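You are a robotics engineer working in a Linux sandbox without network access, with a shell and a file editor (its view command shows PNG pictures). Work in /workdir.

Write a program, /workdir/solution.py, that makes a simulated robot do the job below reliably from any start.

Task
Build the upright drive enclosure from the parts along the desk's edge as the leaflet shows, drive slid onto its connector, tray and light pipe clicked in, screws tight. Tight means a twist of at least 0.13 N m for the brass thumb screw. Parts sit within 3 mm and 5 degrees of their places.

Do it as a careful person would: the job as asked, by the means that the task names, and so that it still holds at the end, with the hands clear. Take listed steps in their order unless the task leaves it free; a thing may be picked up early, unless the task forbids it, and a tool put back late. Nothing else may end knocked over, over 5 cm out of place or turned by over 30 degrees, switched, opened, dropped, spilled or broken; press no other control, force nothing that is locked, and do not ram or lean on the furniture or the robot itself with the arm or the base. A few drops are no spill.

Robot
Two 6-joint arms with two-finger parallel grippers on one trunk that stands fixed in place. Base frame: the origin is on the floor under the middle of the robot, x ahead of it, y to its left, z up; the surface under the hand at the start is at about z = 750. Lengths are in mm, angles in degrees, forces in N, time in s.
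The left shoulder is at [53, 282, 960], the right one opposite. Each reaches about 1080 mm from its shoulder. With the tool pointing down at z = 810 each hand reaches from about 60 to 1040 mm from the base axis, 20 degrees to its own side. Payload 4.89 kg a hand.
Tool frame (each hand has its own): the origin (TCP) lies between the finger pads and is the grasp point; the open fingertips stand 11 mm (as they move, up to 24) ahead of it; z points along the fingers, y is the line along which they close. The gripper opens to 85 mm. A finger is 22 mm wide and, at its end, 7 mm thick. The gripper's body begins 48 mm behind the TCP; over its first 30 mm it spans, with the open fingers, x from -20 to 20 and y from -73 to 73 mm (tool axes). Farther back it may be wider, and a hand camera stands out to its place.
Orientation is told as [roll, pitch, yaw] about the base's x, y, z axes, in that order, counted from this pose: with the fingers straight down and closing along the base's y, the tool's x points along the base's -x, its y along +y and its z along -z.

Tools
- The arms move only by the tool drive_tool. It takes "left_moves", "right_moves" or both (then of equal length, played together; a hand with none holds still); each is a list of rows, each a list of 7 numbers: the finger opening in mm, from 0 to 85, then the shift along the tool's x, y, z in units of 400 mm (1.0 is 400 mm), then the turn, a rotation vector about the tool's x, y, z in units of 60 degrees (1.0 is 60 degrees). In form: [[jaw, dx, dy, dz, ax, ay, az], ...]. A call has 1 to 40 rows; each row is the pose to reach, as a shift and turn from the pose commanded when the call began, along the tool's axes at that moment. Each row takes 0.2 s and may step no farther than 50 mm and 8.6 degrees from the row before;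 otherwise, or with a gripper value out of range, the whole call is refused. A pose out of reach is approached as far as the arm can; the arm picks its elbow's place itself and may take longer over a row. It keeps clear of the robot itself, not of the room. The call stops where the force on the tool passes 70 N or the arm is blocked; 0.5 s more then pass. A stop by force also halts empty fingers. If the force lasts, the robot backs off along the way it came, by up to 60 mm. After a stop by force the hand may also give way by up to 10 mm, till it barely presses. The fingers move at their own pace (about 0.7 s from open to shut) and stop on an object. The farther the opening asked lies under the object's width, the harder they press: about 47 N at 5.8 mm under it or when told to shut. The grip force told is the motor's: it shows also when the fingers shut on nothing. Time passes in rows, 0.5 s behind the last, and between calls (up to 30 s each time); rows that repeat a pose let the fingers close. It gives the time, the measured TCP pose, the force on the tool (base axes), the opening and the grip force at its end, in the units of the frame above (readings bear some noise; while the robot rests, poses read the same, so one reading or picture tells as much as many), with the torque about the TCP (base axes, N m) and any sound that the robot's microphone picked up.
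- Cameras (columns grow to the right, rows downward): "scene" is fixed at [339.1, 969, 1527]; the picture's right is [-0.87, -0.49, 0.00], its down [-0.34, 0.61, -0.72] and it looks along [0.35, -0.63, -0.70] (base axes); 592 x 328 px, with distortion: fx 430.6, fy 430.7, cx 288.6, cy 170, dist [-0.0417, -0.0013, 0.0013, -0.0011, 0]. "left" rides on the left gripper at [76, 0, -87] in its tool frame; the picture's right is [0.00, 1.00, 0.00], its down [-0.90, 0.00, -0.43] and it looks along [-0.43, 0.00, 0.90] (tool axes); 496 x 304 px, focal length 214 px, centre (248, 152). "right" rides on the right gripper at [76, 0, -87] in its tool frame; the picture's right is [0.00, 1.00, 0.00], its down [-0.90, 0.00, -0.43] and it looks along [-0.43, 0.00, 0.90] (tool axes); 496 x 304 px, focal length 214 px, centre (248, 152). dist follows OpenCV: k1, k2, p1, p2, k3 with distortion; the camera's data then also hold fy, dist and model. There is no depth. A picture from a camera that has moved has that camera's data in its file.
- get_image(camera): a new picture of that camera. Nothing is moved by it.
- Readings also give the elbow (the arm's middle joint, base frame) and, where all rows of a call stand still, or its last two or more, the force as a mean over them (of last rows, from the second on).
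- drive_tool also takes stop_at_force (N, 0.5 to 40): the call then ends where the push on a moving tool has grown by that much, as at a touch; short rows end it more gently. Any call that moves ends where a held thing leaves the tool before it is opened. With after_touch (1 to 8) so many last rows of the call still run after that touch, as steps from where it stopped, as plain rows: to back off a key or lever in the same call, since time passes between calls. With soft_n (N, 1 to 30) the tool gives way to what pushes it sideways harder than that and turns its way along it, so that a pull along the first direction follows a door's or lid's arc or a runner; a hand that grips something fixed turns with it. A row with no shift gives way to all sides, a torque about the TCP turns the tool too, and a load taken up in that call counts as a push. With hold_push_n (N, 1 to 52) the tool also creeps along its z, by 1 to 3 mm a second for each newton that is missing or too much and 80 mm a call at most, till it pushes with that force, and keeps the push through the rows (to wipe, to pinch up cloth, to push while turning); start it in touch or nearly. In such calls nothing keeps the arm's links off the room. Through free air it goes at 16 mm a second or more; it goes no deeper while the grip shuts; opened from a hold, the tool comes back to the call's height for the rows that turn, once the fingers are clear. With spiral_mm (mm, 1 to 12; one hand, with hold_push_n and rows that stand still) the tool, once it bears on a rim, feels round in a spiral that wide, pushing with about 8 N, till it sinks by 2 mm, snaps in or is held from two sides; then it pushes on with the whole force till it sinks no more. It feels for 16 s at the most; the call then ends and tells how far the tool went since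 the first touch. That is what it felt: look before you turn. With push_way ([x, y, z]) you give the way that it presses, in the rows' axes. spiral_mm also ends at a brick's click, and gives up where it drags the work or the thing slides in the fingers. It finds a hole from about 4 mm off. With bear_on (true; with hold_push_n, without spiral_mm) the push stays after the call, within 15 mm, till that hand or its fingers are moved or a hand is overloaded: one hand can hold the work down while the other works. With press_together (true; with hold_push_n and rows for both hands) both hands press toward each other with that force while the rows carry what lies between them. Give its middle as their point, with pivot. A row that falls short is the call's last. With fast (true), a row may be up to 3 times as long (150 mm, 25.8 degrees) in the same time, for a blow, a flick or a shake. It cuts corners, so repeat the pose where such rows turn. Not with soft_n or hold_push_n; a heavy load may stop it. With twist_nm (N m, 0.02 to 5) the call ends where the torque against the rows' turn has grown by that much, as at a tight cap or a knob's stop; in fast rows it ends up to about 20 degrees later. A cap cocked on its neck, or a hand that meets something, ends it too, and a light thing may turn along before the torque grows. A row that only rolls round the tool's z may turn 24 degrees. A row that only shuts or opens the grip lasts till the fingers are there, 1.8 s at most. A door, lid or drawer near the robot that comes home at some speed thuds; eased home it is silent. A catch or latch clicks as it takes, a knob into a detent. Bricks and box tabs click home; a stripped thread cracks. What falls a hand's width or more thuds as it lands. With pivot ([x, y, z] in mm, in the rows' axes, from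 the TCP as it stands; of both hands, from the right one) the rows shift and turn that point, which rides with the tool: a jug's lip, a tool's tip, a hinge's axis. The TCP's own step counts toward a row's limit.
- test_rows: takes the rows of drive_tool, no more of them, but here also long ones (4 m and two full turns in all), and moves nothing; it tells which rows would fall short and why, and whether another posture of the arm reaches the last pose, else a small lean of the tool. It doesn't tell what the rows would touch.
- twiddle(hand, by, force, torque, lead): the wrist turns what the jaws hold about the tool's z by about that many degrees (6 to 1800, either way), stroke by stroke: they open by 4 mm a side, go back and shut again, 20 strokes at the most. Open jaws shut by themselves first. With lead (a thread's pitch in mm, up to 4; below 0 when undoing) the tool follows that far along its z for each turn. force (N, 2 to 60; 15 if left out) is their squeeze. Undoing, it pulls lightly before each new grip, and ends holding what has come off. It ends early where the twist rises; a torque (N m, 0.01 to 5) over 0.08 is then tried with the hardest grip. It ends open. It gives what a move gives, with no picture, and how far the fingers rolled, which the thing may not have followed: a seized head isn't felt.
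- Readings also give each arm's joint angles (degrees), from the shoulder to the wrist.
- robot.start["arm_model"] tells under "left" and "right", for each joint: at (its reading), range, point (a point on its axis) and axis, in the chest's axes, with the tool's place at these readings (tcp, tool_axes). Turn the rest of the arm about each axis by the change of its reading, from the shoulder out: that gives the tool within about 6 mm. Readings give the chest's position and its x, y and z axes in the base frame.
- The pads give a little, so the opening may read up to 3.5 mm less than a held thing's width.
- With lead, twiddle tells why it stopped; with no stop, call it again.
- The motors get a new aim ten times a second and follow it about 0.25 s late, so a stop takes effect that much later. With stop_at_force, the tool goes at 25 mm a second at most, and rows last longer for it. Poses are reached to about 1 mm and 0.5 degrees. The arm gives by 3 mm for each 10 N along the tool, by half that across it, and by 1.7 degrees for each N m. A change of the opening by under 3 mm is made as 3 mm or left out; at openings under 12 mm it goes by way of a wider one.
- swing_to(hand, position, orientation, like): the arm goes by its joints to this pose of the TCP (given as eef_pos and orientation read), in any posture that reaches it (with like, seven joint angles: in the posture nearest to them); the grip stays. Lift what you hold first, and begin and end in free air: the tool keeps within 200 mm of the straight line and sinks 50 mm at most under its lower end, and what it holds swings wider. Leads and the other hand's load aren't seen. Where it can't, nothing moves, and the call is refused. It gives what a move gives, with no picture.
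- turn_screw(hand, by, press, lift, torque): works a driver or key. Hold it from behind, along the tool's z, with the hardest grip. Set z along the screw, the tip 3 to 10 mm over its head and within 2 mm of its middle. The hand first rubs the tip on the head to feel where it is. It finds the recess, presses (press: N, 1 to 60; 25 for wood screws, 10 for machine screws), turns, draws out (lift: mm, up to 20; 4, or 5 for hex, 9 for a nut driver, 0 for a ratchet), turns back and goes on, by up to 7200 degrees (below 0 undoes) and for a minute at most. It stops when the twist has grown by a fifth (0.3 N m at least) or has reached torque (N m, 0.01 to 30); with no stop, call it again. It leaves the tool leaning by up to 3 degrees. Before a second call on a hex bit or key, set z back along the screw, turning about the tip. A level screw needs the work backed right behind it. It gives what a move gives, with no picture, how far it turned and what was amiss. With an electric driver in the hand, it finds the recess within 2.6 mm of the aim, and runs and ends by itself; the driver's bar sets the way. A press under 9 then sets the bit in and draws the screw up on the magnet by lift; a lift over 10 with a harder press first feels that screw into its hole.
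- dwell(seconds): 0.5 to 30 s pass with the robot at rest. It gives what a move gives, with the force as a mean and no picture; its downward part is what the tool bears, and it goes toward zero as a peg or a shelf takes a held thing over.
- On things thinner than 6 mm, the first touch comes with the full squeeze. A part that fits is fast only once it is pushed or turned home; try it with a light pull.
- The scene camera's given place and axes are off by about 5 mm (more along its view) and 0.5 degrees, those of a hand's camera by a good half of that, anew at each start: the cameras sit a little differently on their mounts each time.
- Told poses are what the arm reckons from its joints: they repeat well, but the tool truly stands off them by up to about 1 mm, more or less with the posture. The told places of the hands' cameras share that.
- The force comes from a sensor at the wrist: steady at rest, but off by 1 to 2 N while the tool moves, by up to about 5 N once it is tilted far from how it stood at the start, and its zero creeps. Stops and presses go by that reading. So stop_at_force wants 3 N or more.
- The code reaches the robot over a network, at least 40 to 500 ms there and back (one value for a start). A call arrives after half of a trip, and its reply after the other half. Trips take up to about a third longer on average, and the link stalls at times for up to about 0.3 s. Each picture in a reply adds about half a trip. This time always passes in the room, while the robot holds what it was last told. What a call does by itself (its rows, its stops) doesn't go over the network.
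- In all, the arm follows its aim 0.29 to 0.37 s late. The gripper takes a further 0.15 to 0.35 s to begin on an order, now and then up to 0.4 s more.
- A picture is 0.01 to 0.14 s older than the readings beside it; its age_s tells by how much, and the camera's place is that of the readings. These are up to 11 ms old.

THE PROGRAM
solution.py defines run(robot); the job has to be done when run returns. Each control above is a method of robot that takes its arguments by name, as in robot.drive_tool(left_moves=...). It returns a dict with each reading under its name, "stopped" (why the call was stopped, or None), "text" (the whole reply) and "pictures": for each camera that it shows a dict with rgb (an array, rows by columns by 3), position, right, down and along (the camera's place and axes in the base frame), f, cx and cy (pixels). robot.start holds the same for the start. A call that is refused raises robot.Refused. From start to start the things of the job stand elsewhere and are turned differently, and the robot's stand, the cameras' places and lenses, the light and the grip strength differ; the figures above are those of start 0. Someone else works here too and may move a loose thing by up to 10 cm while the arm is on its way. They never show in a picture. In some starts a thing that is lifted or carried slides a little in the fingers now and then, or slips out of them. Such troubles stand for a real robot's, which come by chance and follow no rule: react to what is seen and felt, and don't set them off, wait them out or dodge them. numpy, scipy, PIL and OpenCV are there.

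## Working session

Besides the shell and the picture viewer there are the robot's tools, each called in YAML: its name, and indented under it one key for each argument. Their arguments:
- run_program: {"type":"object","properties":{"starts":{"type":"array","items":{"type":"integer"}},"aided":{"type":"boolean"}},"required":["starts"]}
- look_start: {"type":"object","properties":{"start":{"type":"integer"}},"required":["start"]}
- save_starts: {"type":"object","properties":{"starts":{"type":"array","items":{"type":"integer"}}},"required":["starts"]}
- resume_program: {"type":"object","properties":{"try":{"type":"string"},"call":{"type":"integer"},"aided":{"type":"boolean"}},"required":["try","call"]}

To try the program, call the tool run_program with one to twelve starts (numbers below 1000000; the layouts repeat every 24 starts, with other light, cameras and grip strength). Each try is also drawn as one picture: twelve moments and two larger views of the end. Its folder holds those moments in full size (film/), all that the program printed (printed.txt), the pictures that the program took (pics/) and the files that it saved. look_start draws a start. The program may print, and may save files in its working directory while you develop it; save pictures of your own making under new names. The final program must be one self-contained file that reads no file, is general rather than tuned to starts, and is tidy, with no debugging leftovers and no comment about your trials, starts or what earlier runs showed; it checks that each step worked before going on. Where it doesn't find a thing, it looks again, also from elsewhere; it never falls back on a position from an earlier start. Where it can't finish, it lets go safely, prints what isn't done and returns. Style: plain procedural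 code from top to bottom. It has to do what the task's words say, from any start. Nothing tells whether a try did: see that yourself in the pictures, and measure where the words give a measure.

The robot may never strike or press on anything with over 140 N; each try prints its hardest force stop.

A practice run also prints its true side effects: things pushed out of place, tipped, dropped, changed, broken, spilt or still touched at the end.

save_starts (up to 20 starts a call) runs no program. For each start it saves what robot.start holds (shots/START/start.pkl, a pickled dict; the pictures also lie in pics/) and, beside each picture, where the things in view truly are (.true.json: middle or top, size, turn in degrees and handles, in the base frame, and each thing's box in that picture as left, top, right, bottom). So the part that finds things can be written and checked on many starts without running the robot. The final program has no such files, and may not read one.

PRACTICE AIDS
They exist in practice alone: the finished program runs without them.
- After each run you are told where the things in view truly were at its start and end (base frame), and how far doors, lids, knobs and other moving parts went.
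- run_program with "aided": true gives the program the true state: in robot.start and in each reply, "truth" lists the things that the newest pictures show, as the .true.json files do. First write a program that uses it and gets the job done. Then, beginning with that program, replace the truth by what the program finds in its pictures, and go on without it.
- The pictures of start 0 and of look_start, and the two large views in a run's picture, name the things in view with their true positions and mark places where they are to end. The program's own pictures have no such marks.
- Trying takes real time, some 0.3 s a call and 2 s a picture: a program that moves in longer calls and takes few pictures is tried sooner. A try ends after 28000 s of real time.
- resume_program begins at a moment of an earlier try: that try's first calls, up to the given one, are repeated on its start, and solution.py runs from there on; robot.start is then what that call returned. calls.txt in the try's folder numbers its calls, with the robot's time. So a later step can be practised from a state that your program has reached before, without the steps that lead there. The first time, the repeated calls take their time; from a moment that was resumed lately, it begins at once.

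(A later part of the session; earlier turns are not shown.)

```bash
cd /workdir; ls dev dev/src; wc -l dev/src/*
```

```text
dev:
ba.py
base.py
build.sh
dim_tray.py
dims.py
drops.py
dv.py
ev.py
fit_truth.py
front.pkl
kin0.py
lay.py
lg
lib.py
ortho.py
picks.py
plan_view.py
poses.pkl
py
resume
sr.py
src
src035
src036
src039
src040
src044
stats.py
stress.py
sub.py
t1.py
t2.py
t3.py
t4.py
t5.py
t_cand.py
t_find.py
t_grip.py
t_hand.py
t_plan.py
t_rest.py
t_screw.py
t_sim.py
t_stock.py
t_track.py
trace.py
truth.pkl
truth.py
x.py
x1.py
x10.py
x11.py
x2.py
x3.py
x4.py
x5.py
x6.py
x7.py
x8.py
x9.py
x9b.py
x_base.py

dev/src:
10_geometry.py
20_models.py
30_fit.py
35_calibrate.py
40_find.py
50_arm.py
60_plan.py
70_look.py
80_hands.py
  144 dev/src/10_geometry.py
   71 dev/src/20_models.py
  137 dev/src/30_fit.py
   44 dev/src/35_calibrate.py
  178 dev/src/40_find.py
  270 dev/src/50_arm.py
  415 dev/src/60_plan.py
  237 dev/src/70_look.py
  423 dev/src/80_hands.py
 1919 total
```

```bash
cd /workdir; cat dev/src/10_*.py dev/src/20_*.py
```

```text
"""Builds the upright drive enclosure with two arms, guided by the hand cameras.

Lengths are in mm, angles in degrees and forces in N. A pose is a 4 x 4 matrix,
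a shape is a union of convex solids, and a body is a pair of shape and pose.
"""
import contextlib
import functools
import itertools
from types import SimpleNamespace

import cv2
import numpy as np
from numpy.linalg import inv, norm
from scipy.optimize import least_squares
from scipy.spatial import ConvexHull, cKDTree
from scipy.spatial.transform import Rotation


# ---------------------------------------------------------------- geometry

def shift(x=0, y=0, z=0):
    pose = np.eye(4)
    pose[:3, 3] = x, y, z
    return pose


def turn(x=0, y=0, z=0):
    """The pose that turns by this rotation vector."""
    pose = np.eye(4)
    pose[:3, :3] = cv2.Rodrigues(np.radians([x, y, z], dtype=float))[0]
    return pose


def turn_of(pose):
    return Rotation.from_matrix(pose[:3, :3]).as_rotvec(degrees=True)


def nudge(step):
    """The pose made of a shift and a rotation vector, given as six numbers."""
    return shift(*step[:3]) @ turn(*step[3:])


def step_of(pose):
    return np.r_[pose[:3, 3], turn_of(pose)]


def carry(pose, points):
    return points @ pose[:3, :3].T + pose[:3, 3]


def moved(bodies, motion):
    return [(shape, motion @ pose) for shape, pose in bodies]


def unit(vectors):
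    return vectors / (norm(vectors, axis=-1, keepdims=True) + 1e-9)


def box(xs, ys, zs):
    """The corners of a box; a single number stands for a width about zero."""
    spans = [span if np.ndim(span) else (-span / 2, span / 2) for span in (xs, ys, zs)]
    return np.array(list(itertools.product(*spans)), float)


def ring(diameter, z, x=0, y=0, sides=16):
    angles = np.arange(sides) * 2 * np.pi / sides
    return np.c_[x + diameter / 2 * np.cos(angles), y + diameter / 2 * np.sin(angles), np.full(sides, z)]


def rod(diameter, zs, x=0, y=0, sides=16):
    return np.vstack([ring(diameter, z, x, y, sides) for z in zs])


def both_sides(*solids):
    return [corners * (1, side, 1) for corners in solids for side in (1, -1)]


def make_shape(*solids, marks=(), spacing=2.5, colour=(185, 185, 185)):
    """The faces of convex solids, and points along their edges and along loops drawn on them."""
    planes, edges = [], []
    for corners in solids:
        hull = ConvexHull(corners)
        planes.append(np.unique(hull.equations.round(5) + 0.0, axis=0))
        for face, corner in np.ndindex(hull.neighbors.shape):
            other = hull.neighbors[face, corner]
            normals = hull.equations[[face, other], :3]
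            if face < other and normals[0] @ normals[1] < 0.999:
                edges.append([*corners[np.delete(hull.simplices[face], corner)], *normals])
    for loop in marks:
        normal = unit(np.cross(loop[1] - loop[0], loop[2] - loop[1]))
        edges += [[a, b, normal, normal] for a, b in zip(loop, np.roll(loop, -1, axis=0))]
    edges = np.array(edges)
    counts = np.ceil(norm(edges[:, 1] - edges[:, 0], axis=1) / spacing).astype(int)
    share = np.concatenate([(np.arange(count) + 0.5) / count for count in counts])[:, None]
    start, end, first, second = np.repeat(edges, counts, axis=0).transpose(1, 0, 2)
    corners = np.vstack(solids)
    middle = (corners.min(axis=0) + corners.max(axis=0)) / 2
    shape = SimpleNamespace(solids=solids, corners=corners, middle=middle, planes=np.vstack(planes),
                            radius=norm(corners - middle, axis=1).max(), colour=np.float32(colour),
                            firsts=np.cumsum([0] + [len(faces) for faces in planes[:-1]]))
    points = start + share * (end - start)
    bend = (first * second).sum(axis=1)
    across, left, right = (distance(shape, points + 0.1 * way) > 0
                           for way in (first + second, first - second, second - first))
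    real = across & ((bend > 0.999) | (left & right))
    shape.points, shape.along = points[real], unit(end - start)[real]
    shape.normals = np.stack([first, second])[:, real]
    shape.rounded = ((bend > 0.85) & (bend < 0.999))[real]
    return shape


def distance(shape, points):
    """How far points, in the shape's own frame, lie outside it at least."""
    heights = shape.planes[:, :3] @ points.T + shape.planes[:, 3:]
    return np.maximum.reduceat(heights, shape.firsts).min(axis=0)


def gap(bodies, others, enough=12):
    """The least distance between two groups of bodies, told up to `enough`."""
    least = enough
    for one, other in itertools.product(bodies, others):
        (a, a_pose), (b, b_pose) = one, other
        if norm(carry(a_pose, a.middle) - carry(b_pose, b.middle)) > a.radius + b.radius + least:
            continue
        for (a, a_pose), (b, b_pose) in (one, other), (other, one):
            points = carry(inv(b_pose) @ a_pose, a.points)
            near = (abs(points - b.middle) < b.corners.max(axis=0) - b.middle + enough).all(axis=1)
            if near.any():
                least = min(least, distance(b, points[near]).min())
    return least


def screened(body, eye, points, margin):
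    """Which points the body, grown by the margin, hides from the eye."""
    shape, pose = body
    planes = shape.planes @ inv(pose)
    near = (planes[:, :3] @ eye + planes[:, 3] - margin)[:, None]
    far = planes[:, :3] @ points.T + planes[:, 3:] - margin
    crossing = near / (near - far + 1e-9)
    enter = np.where(near > 0, np.where(far > 0, 2, crossing), 0)
    leave = np.where((near <= 0) & (far > 0), crossing, 1)
    return (np.maximum.reduceat(enter, shape.firsts) < np.minimum.reduceat(leave, shape.firsts)).any(axis=0)


# ---------------------------------------------------------------- the parts

# Each part's frame is parallel to the tray's once it is fitted: x toward the thick post, z up.
DESK = 750
PEGS, POCKETS, SCREW_HOLES, PIPE_HOLE = (-36, 15), (-62, -10, 40), (-104, 104), 68
ARROWS = {'stand': np.array([(59, -36.5, 10), (69.5, -32, 10), (59, -27.5, 10)]),
          'sleeve': np.array([(28, -7.5, 120), (47, 0, 120), (28, 7.5, 120)])}
SCREW_HEAD = make_shape(np.vstack([ring(18.3, 12, sides=24), ring(19.5, 0, sides=24)]))
SHAPES = {
    'stand': make_shape(box(148.6, 82.6, (0, 9.5)), *(np.vstack([rod(9, (9.5, 14.5), x), ring(6, 17, x)]) for x in PEGS),
                        marks=[ARROWS['stand']]),
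    'tray': make_shape(
        box(226, 41, (0, 7.5)), box((-113, -95), 34.4, (7.5, 112.5)), box((79, 113), 34.4, (7.5, 112.5)),
        box((-113, -95), 32.6, (112.5, 126)), box((79, 113), 32.6, (112.5, 126)),
        *both_sides(np.vstack([box((-95, 64), (13.8, 17.2), (7.5, 24.5)), box((-95, 64), (16.9, 17.2), (7.5, 26.7))]),
                    box((64, 79), (15.6, 17.2), (7.5, 28))),
        marks=[*(ring(5, 126, x) for x in SCREW_HOLES), *(ring(9.7, 7.5, x) for x in PEGS),
               *(box(25.3, 25.3, (7.5, 7.5))[[0, 4, 6, 2]] + (x, 0, 0) for x in POCKETS)]),
    'pad': make_shape(box(24, 24, (0, 10)), spacing=1.5, colour=(95, 170, 220)),
    'board': make_shape(box(13, 30, (0, 96)), box((-14, -6.5), (7.2, 11.1), (16, 58.5)), colour=(110, 180, 135),
                        marks=[box((-6.5, -6.5), 28, (2, 94))[[0, 1, 3, 2]],
                               *(box(12, (15, 15), (29, 90))[[0, 1, 5, 4]] * (way, way, 1) for way in (1, -1))]),
    'drive': make_shape(np.vstack([box((-70.7, 73.5), (-10.4, 12.9), (0, 101.6)), box(147, (-10.4, 12.9), (5, 96.6))]),
                        box(138, (-13, -10.4), (4, 97.6)), marks=[ring(3.1, 101.6, x, 6.6) for x in (-56.5, 3.5, 45)]),
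    'wedge': make_shape(box(10.9, 24, (0, 104)), colour=(240, 190, 130)),
    'rail': make_shape(box(124, 12, (0, 10)), rod(3, (-4, 0), -50.8), rod(3, (-4, 0), 50.8), colour=(236, 212, 90)),
    'sleeve': make_shape(box(226, 40.5, (118, 120)), *both_sides(box(226, (18.2, 20.25), (0, 118))),
                         marks=[ARROWS['sleeve'], ring(6.3, 120, PIPE_HOLE), *(ring(5.7, 120, x) for x in SCREW_HOLES)]),
    'screw': make_shape(SCREW_HEAD.corners, rod(4.5, (-11, 0)), spacing=1.5, colour=(205, 175, 65)),
    'pipe': make_shape(np.vstack([rod(13, (0, 9.2)), ring(9.5, 11)]), np.vstack([rod(6, (-12.6, 0)), ring(3.8, -15)]),
                       spacing=1.2),
    'rail holder': make_shape(box(140, 24, (0, 10))),
    'parts holder': make_shape(box(220, 50, (0, 20))),
    'drive holder': make_shape(*both_sides(box(164, (15, 30), (0, 22))), box((-82, -75), 30, (0, 22)),
                               box((75, 82), 30, (0, 22))),
    'leaflet': make_shape(np.vstack([box(420, 193, (0, 3)), box(420, (57, 57), (265, 265))]), spacing=6),
}


# ---------------------------------------------------------------- the robot's shape

SIDES = {'left': 1, 'right': -1}
DOWN = turn(y=180)
CAMERA = shift(76, 0, -87) @ turn(y=-25.5) @ turn(z=90)
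PALM = make_shape(rod(79, (-142, -78), sides=12), rod(92, (-200, -142), sides=8),
                  box((-54, -30), 34, (-135, -83)), box((30, 95), 40, (-150, -105)),
                  carry(CAMERA, box(46, 46, (-30, 2))), spacing=8)
WRIST = make_shape(rod(116, (-60, 62), sides=8), spacing=12)
FOREARM = make_shape(rod(116, (-55, 447), sides=8), spacing=20)


def fingertip(opening):
    """How far the fingertips stand ahead of the TCP."""
    return np.sqrt(57.5 ** 2 - (opening / 2 - 5.6) ** 2) - 33


@functools.lru_cache(maxsize=None)
def fingers(opening):
    y, z = opening / 2, fingertip(opening)
    back = [(y + 8, z - 6), (y + 13, z - 17), (y + 15, z - 38), (y + 8, z - 38)]
    links = [(y + 1, z - 38), (y + 15, z - 38), (y + 31, z - 47), (63 + y / 7, -64 - y / 2), (63, -92), (5, -80)]
    return make_shape(*both_sides(box(22, (y, y + 8), (z - 38, z)),
                                  np.array([(x, *corner) for x in (-8, 8) for corner in back]),
                                  np.array([(x, *corner) for x in (-20, 20) for corner in links])),
                      box(64, 62, (-90, -71)), spacing=4)


def hand_bodies(tool, opening):
    return [(fingers(round(opening)), tool), (PALM, tool)]
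```

```bash
cd /workdir; cat dev/src/30_*.py dev/src/35_*.py dev/src/40_*.py
```

```text
# ---------------------------------------------------------------- fitting shapes to pictures

LIGHT = ((np.arange(256) / 64) ** 2.2).astype(np.float32)


def project(view, points):
    """Pixels and depths of points of the base frame."""
    local = carry(inv(view.pose), points)
    return view.f * local[..., :2] / np.maximum(local[..., 2:], 1) + view.centre, local[..., 2]


def colours_at(image, pixels):
    return cv2.remap(image, pixels.astype(np.float32), None, cv2.INTER_CUBIC, borderMode=cv2.BORDER_REPLICATE)


def in_sight(view, points, screens=()):
    """Which points lie within the picture, with neither the fingers nor the screens before them."""
    pixels, depth = project(view, points)
    seen = (depth > 25) & (abs(pixels - view.centre) < view.centre - 3).all(axis=1)
    for body in *view.hand, *screens:
        if seen.any():
            seen[seen] = ~screened(body, view.pose[:3, 3], points[seen], 0.8)
    return seen


def make_view(rgb, hand, mount, width, f, centre):
    """A picture, with the poses of the hand and its camera, and the pixels that the fingers leave clear."""
    view = SimpleNamespace(rgb=rgb, tool=hand, pose=hand @ mount, f=f, centre=centre, hand=hand_bodies(hand, width)[:1])
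    rows, columns = np.mgrid[2:rgb.shape[0]:4, 2:rgb.shape[1]:4]
    rays = np.dstack([columns - centre[0], rows - centre[1], 0 * rows + f]).reshape(-1, 3)
    clear = ~screened(view.hand[0], view.pose[:3, 3], carry(view.pose, rays), 1).reshape(rows.shape)
    view.clear = cv2.resize(clear.astype(np.uint8), rgb.shape[1::-1])
    return view


def visible_edges(bodies, view, screens=()):
    """Points on the edges in sight, the edges' directions, and which of them border a face that is lit from above."""
    eye, edges = view.pose[:3, 3], []
    for shape, pose in bodies:
        points = carry(pose, shape.points)
        facing = (shape.normals * (carry(inv(pose), eye) - shape.points)).sum(axis=2) > 0
        seen = np.where(shape.rounded, facing[0] != facing[1], facing[0] | facing[1])
        for body in bodies:
            seen[seen] = ~screened(body, eye, points[seen], -0.05)
        seen[seen] = in_sight(view, points[seen], screens)
        lit = (facing & (shape.normals @ pose[2, :3] > 0.6)).any(axis=0)
        edges.append((points[seen], shape.along[seen] @ pose[:3, :3].T, lit[seen]))
    return [np.concatenate(column) for column in zip(*edges)]


def edges_across(view, pixels, tangents, normals, reach):
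    """Offsets and weights of the picture's edges that cross the normals within `reach` pixels."""
    offsets = np.arange(-reach - 1.5, reach + 1.6, 0.5)
    lines, image = pixels[:, None] + offsets[:, None] * normals[:, None], LIGHT[view.rgb]
    strips = np.array([colours_at(image, lines + aside * tangents[:, None]) for aside in (-1.2, 0, 1.2)])
    profile = strips.mean(axis=0)
    rise = norm(profile[:, 3:] - profile[:, :-3], axis=2)
    before, here, after = rise[:, :-2], rise[:, 1:-1], rise[:, 2:]
    skew = norm(strips[2] - strips[0], axis=2)[:, 2:-3]
    level = (abs(profile[:, 4:-1] + profile[:, 1:-4]).mean(axis=2) / 2 + 0.03) ** 0.77
    contrast = np.maximum(0, (here - 0.6 * skew) / level - 0.1) * ((here > before) & (here >= after))
    strongest = cv2.dilate(contrast, np.ones((1, 11)))
    weights = contrast / (contrast + 0.2) * np.minimum(1, 2.5 * contrast / (strongest + 1e-6)) ** 2
    places = offsets[2:-3] + 0.25 + 0.25 * ((after - before) / (2 * here - before - after + 1e-9)).clip(-1, 1)
    best = np.argsort(-weights, axis=1)[:, :2 + reach // 3]
    return np.take_along_axis(places, best, axis=1), np.take_along_axis(weights, best, axis=1)


def edge_cues(view, points, along, lit, frame, reach):
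    """For each expected edge point: how a step in the frame moves it, the edges found near it, and its trust."""
    pixels, _ = project(view, points)
    runs = project(view, points + along)[0] - pixels
    tangents = unit(runs)
    normals = tangents[:, ::-1] * (1, -1)
    slopes = [((project(view, carry(frame @ nudge(step) @ inv(frame), points))[0] - pixels) * normals).sum(axis=1)
              for step in 0.01 * np.eye(6)]
    places, weights = edges_across(view, pixels, tangents, normals, reach)
    near = cKDTree(pixels).query(pixels, 12)[1] % len(pixels)
    apart = ((pixels[near] - pixels[:, None]) * normals[:, None]).sum(axis=2)
    rival = ((abs((tangents[near] * tangents[:, None]).sum(axis=2)) > 0.95)
             & (norm(np.cross(points[near] - points[:, None], along[:, None]), axis=2) > 0.8))
    merged = (rival & (abs(apart) < 2) & (lit[near] >= lit[:, None])).any(axis=1)
    trust = np.minimum(1, 1.5 * norm(runs, axis=1)) * np.where(merged, 0.05, np.where(lit, 1, 0.5))
    if reach <= 3:
        claimed = abs(places[..., None] - apart[:, None]) + 1 < abs(places[..., None])
        weights = weights * ~(claimed & rival[:, None]).any(axis=2)
    return 100 * np.array(slopes).T, places, weights * trust[:, None], trust


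def fit(bodies, views, frame, spread, screens=()):
    """Finds the rigid motion, within about `spread` in the frame's axes, that lays the bodies on the pictures' edges.

    Gives the motion and the share of their edges that the pictures bear out.
    """
    spread = np.array(spread, float)
    total, match = np.zeros(6), 0.0
    depth = min(norm(carry(pose, shape.middle) - view.pose[:3, 3]) for view in views for shape, pose in bodies)
    widest = int(np.clip(2.5 * spread[:3].max() * views[0].f / depth + 3, 4, 18))
    for reach, widths in (widest, (2.5, 2, 1.5, 1, 1, 0.7)), (3, (1.2, 0.8, 0.6)), (3, (0.6, 0.5, 0.5)):
        motion = frame @ nudge(total) @ inv(frame)
        edges = [(view, *visible_edges(moved(bodies, motion), view, screens)) for view in views]
        cues = [edge_cues(*seen, motion @ frame, reach) for seen in edges if len(seen[1]) >= 8]
        if not cues:
            return np.eye(4), 0.0
        every = 1 + sum(len(cue[0]) for cue in cues) // (500 if reach > 3 else 2000)
        slopes, places, weights, trust = (np.concatenate(column)[::every] for column in zip(*cues))
        steps = np.random.default_rng(0).normal(size=(60 if reach > 3 else 1, 6)) * spread
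        steps[0] = 0
        for width in widths:
            misses = places - (steps @ slopes.T)[..., None]
            pulls = weights * np.exp(-0.5 * (misses / width) ** 2)
            miss = np.take_along_axis(misses, pulls.argmax(axis=2)[..., None], axis=2)[..., 0]
            pull = pulls.max(axis=2)
            stiffness = (slopes.T * pull[:, None]) @ slopes + np.diag(spread ** -2)
            force = (pull * miss) @ slopes - (total + steps) / spread ** 2
            steps = steps + np.linalg.solve(stiffness, force[..., None])[..., 0]
        matches = pull.sum(axis=1) / (trust.sum() + 2)
        best = np.argmax(matches - 0.003 * (((total + steps) / spread) ** 2).sum(axis=1))
        total, match = step_of(nudge(total) @ nudge(steps[best])), matches[best]
    return frame @ nudge(total) @ inv(frame), match


def score_of(result):
    return result[1]


def hunt(bodies, views, frame, spread, screens):
    """Like `fit`, for motions that are too large for it: tries guesses that are scattered round the best one so far."""
    leader = np.eye(4), 0
    for step in [np.zeros(6), *np.random.default_rng(0).normal(0, 0.75, (50, 6)) * spread]:
        guess = leader[0] @ frame @ nudge(step) @ inv(frame)
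        motion, match = fit(moved(bodies, guess), views, guess @ frame, np.divide(spread, 3), screens)
        oddity = norm(step_of(inv(frame) @ motion @ guess @ frame) / spread) ** 2
        leader = max(leader, (motion @ guess, match - 0.012 * oddity), key=score_of)
    return leader


def mount_from_fingers(views, mount, offsets):
    """The camera's pose on its hand, shifted until the bright sides of the open fingers are where they are seen."""
    sides = make_shape(*both_sides(box((7, 11.4), (43.75, 49), (-26.5, 7.3))), spacing=1)
    from_hand = [SimpleNamespace(**{**vars(view), 'pose': mount, 'hand': []}) for view in views]
    guesses = [shift(*offset) for offset in itertools.product(offsets, repeat=3)]
    fits = [(*fit([(sides, guess)], from_hand, guess, (2, 2, 2, 0.001, 0.001, 0.001)), guess) for guess in guesses]
    motion, _, guess = max(fits, key=score_of)
    return inv(motion @ guess) @ mount


def mount_from_parallax(views, mount):
    """The camera's pose on its hand, turned about the fingers until the rays to features seen twice meet."""
    sift = cv2.SIFT_create(1200, contrastThreshold=0.012, enable_precise_upscale=True)
    features, pairs = [], []
    for view in views:
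        keys, codes = sift.detectAndCompute(cv2.cvtColor(view.rgb, cv2.COLOR_RGB2GRAY), cv2.erode(view.clear, disc(6)))
        rays = np.array([[*(key.pt - view.centre) / view.f, 1] for key in keys])
        ways = rays @ view.pose[:3, :3].T
        spots = view.pose[:3, 3] + ways * (DESK - view.pose[2, 3]) / ways[:, 2:]
        features.append(SimpleNamespace(tool=view.tool, rays=rays, codes=codes, spots=spots))
    for a, b in itertools.combinations(features, 2):
        near = norm(a.spots[:, None] - b.spots, axis=2) < 40
        pairs += [(a.rays[match.queryIdx], b.rays[match.trainIdx], inv(a.tool) @ b.tool)
                  for match in cv2.BFMatcher().match(a.codes, b.codes, near.astype(np.uint8)) if match.distance < 230]
    first, second, between = (np.array(column) for column in zip(*pairs))

    def turned(angles):
        return shift(9, 0, -10) @ turn(*angles) @ shift(-9, 0, 10) @ mount

    def misses(angles):
        relative = inv(turned(angles)) @ between @ turned(angles)
        essential = np.cross(relative[:, :3, 3:], relative[:, :3, :3], axis=1)
        line_a, line_b = np.einsum('nij,nj->ni', essential, second), np.einsum('nij,ni->nj', essential, first)
        return views[0].f * (first * line_a).sum(axis=1) / norm(np.c_[line_a[:, :2], line_b[:, :2]], axis=1)

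    guess = min(itertools.product(np.arange(-0.9, 1, 0.3), repeat=3), key=lambda angles: np.minimum(abs(misses(angles)), 1).sum())
    return turned(guess + least_squares(lambda more: misses(guess + more), np.zeros(3), loss='cauchy', f_scale=0.3).x)


def calibrate(views):
    rough = mount_from_fingers(views[:4], CAMERA, (-5, 0, 5))
    return mount_from_fingers(views, mount_from_parallax(views, rough), (0,))


# ---------------------------------------------------------------- finding things in pictures

UPRIGHT, FLANKS, ENDS = np.eye(4), (turn(x=90), turn(x=-90)), (turn(y=90), turn(y=-90))
# The ways in which a part can lie on the desk, and how readily each is believed.
RESTS = {'tray': [(UPRIGHT, 1), (turn(x=91.8), 1), (turn(x=-91.8), 1)],
         'pad': [(UPRIGHT, 1), (turn(y=90), 0.6)],
         'board': [(UPRIGHT, 1), *((rest, 0.6) for rest in (FLANKS[0], ENDS[0], turn(x=16) @ ENDS[1]))],
         'drive': [(UPRIGHT, 1), *((rest, 0.6) for rest in FLANKS)],
         'wedge': [(UPRIGHT, 1), (turn(y=90), 0.6), (turn(x=90), 0.6)],
         'rail': [(UPRIGHT, 1), (turn(x=90), 1), (turn(y=90), 0.7), (turn(x=180), 0.6)],
         'sleeve': [(UPRIGHT, 1), *((rest, 0.6) for rest in FLANKS + ENDS)],
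         'screw': [(UPRIGHT, 1), (turn(y=90), 1), (turn(y=55), 0.6), (turn(y=180), 0.6)],
         'pipe': [(turn(y=90), 1), (turn(y=180), 0.6)]}
TILTING = 'stand', 'tray', 'board', 'sleeve'
# Spots that tell a part's ends apart, the way they face, the mix of colours in which they stand out, and the levels
# between which that is left open.
TELLTALES = {'stand': (ARROWS['stand'].mean(axis=0, keepdims=True), (0, 0, 1), (1, -1, 0), (20, 50)),
             'sleeve': (ARROWS['sleeve'].mean(axis=0, keepdims=True), (0, 0, 1), (1, -1, 0), (20, 50)),
             'drive': (box(70, (-13, -13), (45, 80)), (0, -1, 0), (1, 1, 1), (325, 400)),
             'board': (box((-6.5, -6.5), 20, (64, 84)), (-1, 0, 0), (-1, 2, -1), (16, 26))}


def rests_of(kind):
    return RESTS.get(kind, [(UPRIGHT, 1)])


def likeness(rgb, colour):
    """How much pixels look like the colour in any usual light. Grey stands for white and bare metal too."""
    levels = np.log(np.float32(rgb) + 15)
    level = levels @ np.full(3, 1 / 3, np.float32)
    tint = np.einsum('...i,...i', levels, levels) - 3 * level ** 2
    if not np.ptp(colour):
        return np.minimum(1, np.exp(2.2 * (level - 5.3))) * np.exp(-tint / 0.03)
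    wanted = np.log(colour + 15)
    wanted -= wanted.mean()
    along = levels @ unit(wanted)
    return (along / norm(wanted)).clip(0, 1) ** 2 * np.exp((along ** 2 - tint) / (0.02 + 0.06 * along ** 2))


def grain(image):
    """For each pixel: how clearly an edge runs through it, as a vector at twice the edge's angle."""
    rises = cv2.Sobel(image, -1, 1, 0) + 1j * cv2.Sobel(image, -1, 0, 1)
    doubled = (np.atleast_3d(rises) ** 2).sum(axis=2)
    return np.dstack([doubled.real, doubled.imag]) / (abs(doubled)[..., None] + 0.2)


def plan_view(views, colour, area, height, cell, screens=()):
    """For each cell of a level area: how far the views agree that it has the colour, or else on the grain there.

    Screens that are higher or of a like colour are left out.
    """
    plane = np.array([[0, cell, area[0][0]], [cell, 0, area[0][1]], [0, 0, height], [0, 0, 1]])
    size = (np.subtract(area[1], area[0])[::-1] / cell).astype(int)
    solids = [carry(pose, solid) for shape, pose in screens for solid in shape.solids
              if colour is None or carry(pose, solid)[:, 2].max() > height or norm(shape.colour - colour) < 70]
    total = 0
    for view in views:
        clear = view.clear.copy()
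        for corners in solids:
            pixels, depth = project(view, corners)
            if depth.max() > 25:
                cv2.fillConvexPoly(clear, cv2.convexHull(pixels.round().astype(np.int32)), 0)
        clear = cv2.erode(clear, None).astype(np.float32)
        lens = np.array([[view.f, 0, view.centre[0], 0], [0, view.f, view.centre[1], 0], [0, 0, 1, 0]])
        warp = functools.partial(cv2.warpPerspective, M=lens @ inv(view.pose) @ plane, dsize=size,
                                 flags=cv2.INTER_LINEAR | cv2.WARP_INVERSE_MAP)
        if colour is None:
            clear = cv2.erode(warp(clear), disc(2))[..., None]
            total += np.dstack([grain(warp(np.log(np.float32(view.rgb) + 15))) * clear, clear])
        else:
            total += warp(np.dstack([likeness(view.rgb, colour) * clear, clear]))
    total += 0.05 * cv2.GaussianBlur(total, None, 20 / cell)
    return total[..., :-1] / (total[..., -1:] + 1e-4)


def disc(radius):
    return cv2.getStructuringElement(cv2.MORPH_ELLIPSE, (2 * radius + 1,) * 2)


def resting(kind, rest, x=0, y=0, yaw=0, floor=DESK):
    """The pose of a part that lies in that way, with its middle over (x, y)."""
    middle, foot = carry(rest, SHAPES[kind].middle), carry(rest, SHAPES[kind].corners)[:, 2].min()
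    return shift(x, y, floor) @ turn(z=yaw) @ shift(-middle[0], -middle[1], -foot) @ rest


def is_dark(kind, pose):
    return kind == 'drive' or kind == 'board' and abs(pose[2, 2]) < 0.5


def outlines(kind, rest, views, area, screens, floor):
    """The poses at which the outline of the part's top fits best, with their scores.

    A top is sought as a patch of its colour; a dark one by its edges, with only a trace of that colour.
    """
    shape, pose, dark = SHAPES[kind], resting(kind, rest, floor=floor), is_dark(kind, rest)
    cell = 1.5 if shape.radius < 20 else 2 + shape.radius // 100
    top = DESK + 5 if kind == 'leaflet' else carry(pose, shape.solids[0] if dark else shape.corners)[:, 2].max()
    half = int((norm(carry(pose, shape.corners)[:, :2], axis=1).max()) / cell) + 8
    grid = np.mgrid[-half:half + 1, -half:half + 1, 0:7].transpose(1, 2, 3, 0) * (cell, cell, -1.8) + (0, 0, top - 1)
    inside = (distance(shape, carry(inv(pose), grid.reshape(-1, 3))) < cell / 8).reshape(grid.shape[:3]).any(axis=2)
    inside = inside.astype(np.float32)
    around, padded = cv2.dilate(inside, disc(7)) - cv2.dilate(inside, disc(1)), cv2.dilate(inside, disc(3))
    template = np.dstack([padded / padded.sum() if dark else inside / inside.sum() - 1.25 * around / around.sum(), inside])
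    layers = [layer for colour in [shape.colour] + [None] * int(dark) for layer in cv2.split(
        plan_view(views, colour, np.add(area, [[-half * cell], [half * cell]]), top - 1, cell, screens))]
    scores, yaws = np.zeros((2, *layers[0][half:-half, half:-half].shape))
    period = next(90 * turns for turns in (1, 2, 4) if abs(np.rot90(inside, turns) - inside).sum() < 0.02 * inside.sum())
    for yaw in np.arange(0, period, min(15, 150 / half)):
        patch, outline = cv2.split(cv2.warpAffine(template, cv2.getRotationMatrix2D((half, half), yaw, 1), inside.shape))
        kernels = [patch, *cv2.split(grain(outline) / norm(grain(outline), axis=2).sum())]
        score, *edges = (cv2.filter2D(layer, -1, kernel)[half:-half, half:-half] for layer, kernel in zip(layers, kernels))
        if dark:
            score = (score / 0.06).clip(0, 1) * sum(edges)
        yaws[score > scores] = yaw
        scores = np.maximum(scores, score)
    peaks = np.argwhere((scores == cv2.dilate(scores, np.ones((15, 15)))) & (scores > 0.05))
    peaks = sorted(map(tuple, peaks), key=lambda peak: -scores[peak])[:4]
    return [(scores[peak], resting(kind, rest, *(area[0] + cell * np.array(peak)), yaws[peak] + flip, floor))
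            for peak in peaks for flip in (0, 180)[:1 + dark]]


def right_way_round(kind, pose, views):
    """The pose, or the same turned end for end, whichever shows the part's telltale."""
    def contrast(candidate):
        spots, facing, mix, levels = TELLTALES[kind]
        spots, facing, seen = carry(candidate, spots), candidate[:3, :3] @ facing, []
        for view in views:
            open_to_view = in_sight(view, spots) & (unit(view.pose[:3, 3] - spots) @ facing > 0.2)
            seen += list(colours_at(view.rgb, project(view, spots)[0][None])[0, open_to_view] @ mix)
        return np.mean(seen) if seen else levels[candidate is pose]

    flipped = pose @ turn(z=180)
    if kind == 'leaflet':
        return pose if pose[0, 1] > 0 else flipped
    return flipped if kind in TELLTALES and contrast(flipped) > contrast(pose) else pose


def refined(kind, pose, views, screens, aside=1.5, up=1, tilt=0.1):
    """The pose fitted to the views, and how well it fits. It may be off by about that much to begin with."""
    shape = SHAPES[kind]
    spread = aside, aside, up, tilt, tilt, aside * (0.3 + 70 / norm(np.ptp(carry(pose, shape.corners), axis=0)[:2]))
    motion, match = fit([(shape, pose)], views, shift(*carry(pose, shape.middle)), spread, screens)
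    return motion @ pose, match


def desk_front(views):
    """Where, all along the desk and from every side, the floor gives way to its darker top."""
    grid = np.mgrid[480:780:3, -400:401:20, DESK:DESK + 1].transpose(1, 2, 3, 0)[:, :, 0]
    drops, counts = 0, 1
    for view in views:
        seen = in_sight(view, grid.reshape(-1, 3)).reshape(grid.shape[:2])
        levels = np.log(colours_at(view.rgb, project(view, grid)[0]).mean(axis=2) + 30)
        drops += (levels[:-4] - levels[4:]) * (seen[:-4] & seen[4:])
        counts += seen[:-4] & seen[4:]
    return grid[np.median(drops / counts, axis=1).argmax() + 2, 0, 0]


def misses_at(kind, pose, mirages):
    return sum(norm(carry(pose, SHAPES[kind].middle) - mirage) < 25 for mirage in mirages)


def find(kind, views, area, screens, floors=(DESK,), mirages=()):
    """The likeliest pose of such a part within the area, and its score.

    It may lie on any of the floors, most likely the first, and is less likely where it has been sought in vain.
    """
    leader = None, 0
    for floor, (rest, odds) in itertools.product(floors, rests_of(kind)):
        for score, pose in outlines(kind, rest, views, area, screens, floor):
            score *= odds * 0.8 ** (floor != floors[0]) * 0.4 ** misses_at(kind, pose, mirages)
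            if score > leader[1]:
                tilt = 0.1 + (kind in TILTING)
                pose, _ = refined(kind, shift(z=2) @ right_way_round(kind, pose, views), views, screens, 3, 4, tilt / 3)
                pose, match = refined(kind, right_way_round(kind, pose, views), views, screens, 2, 1.5, tilt)
                leader = max(leader, (pose, score * match), key=score_of)
    return leader
```

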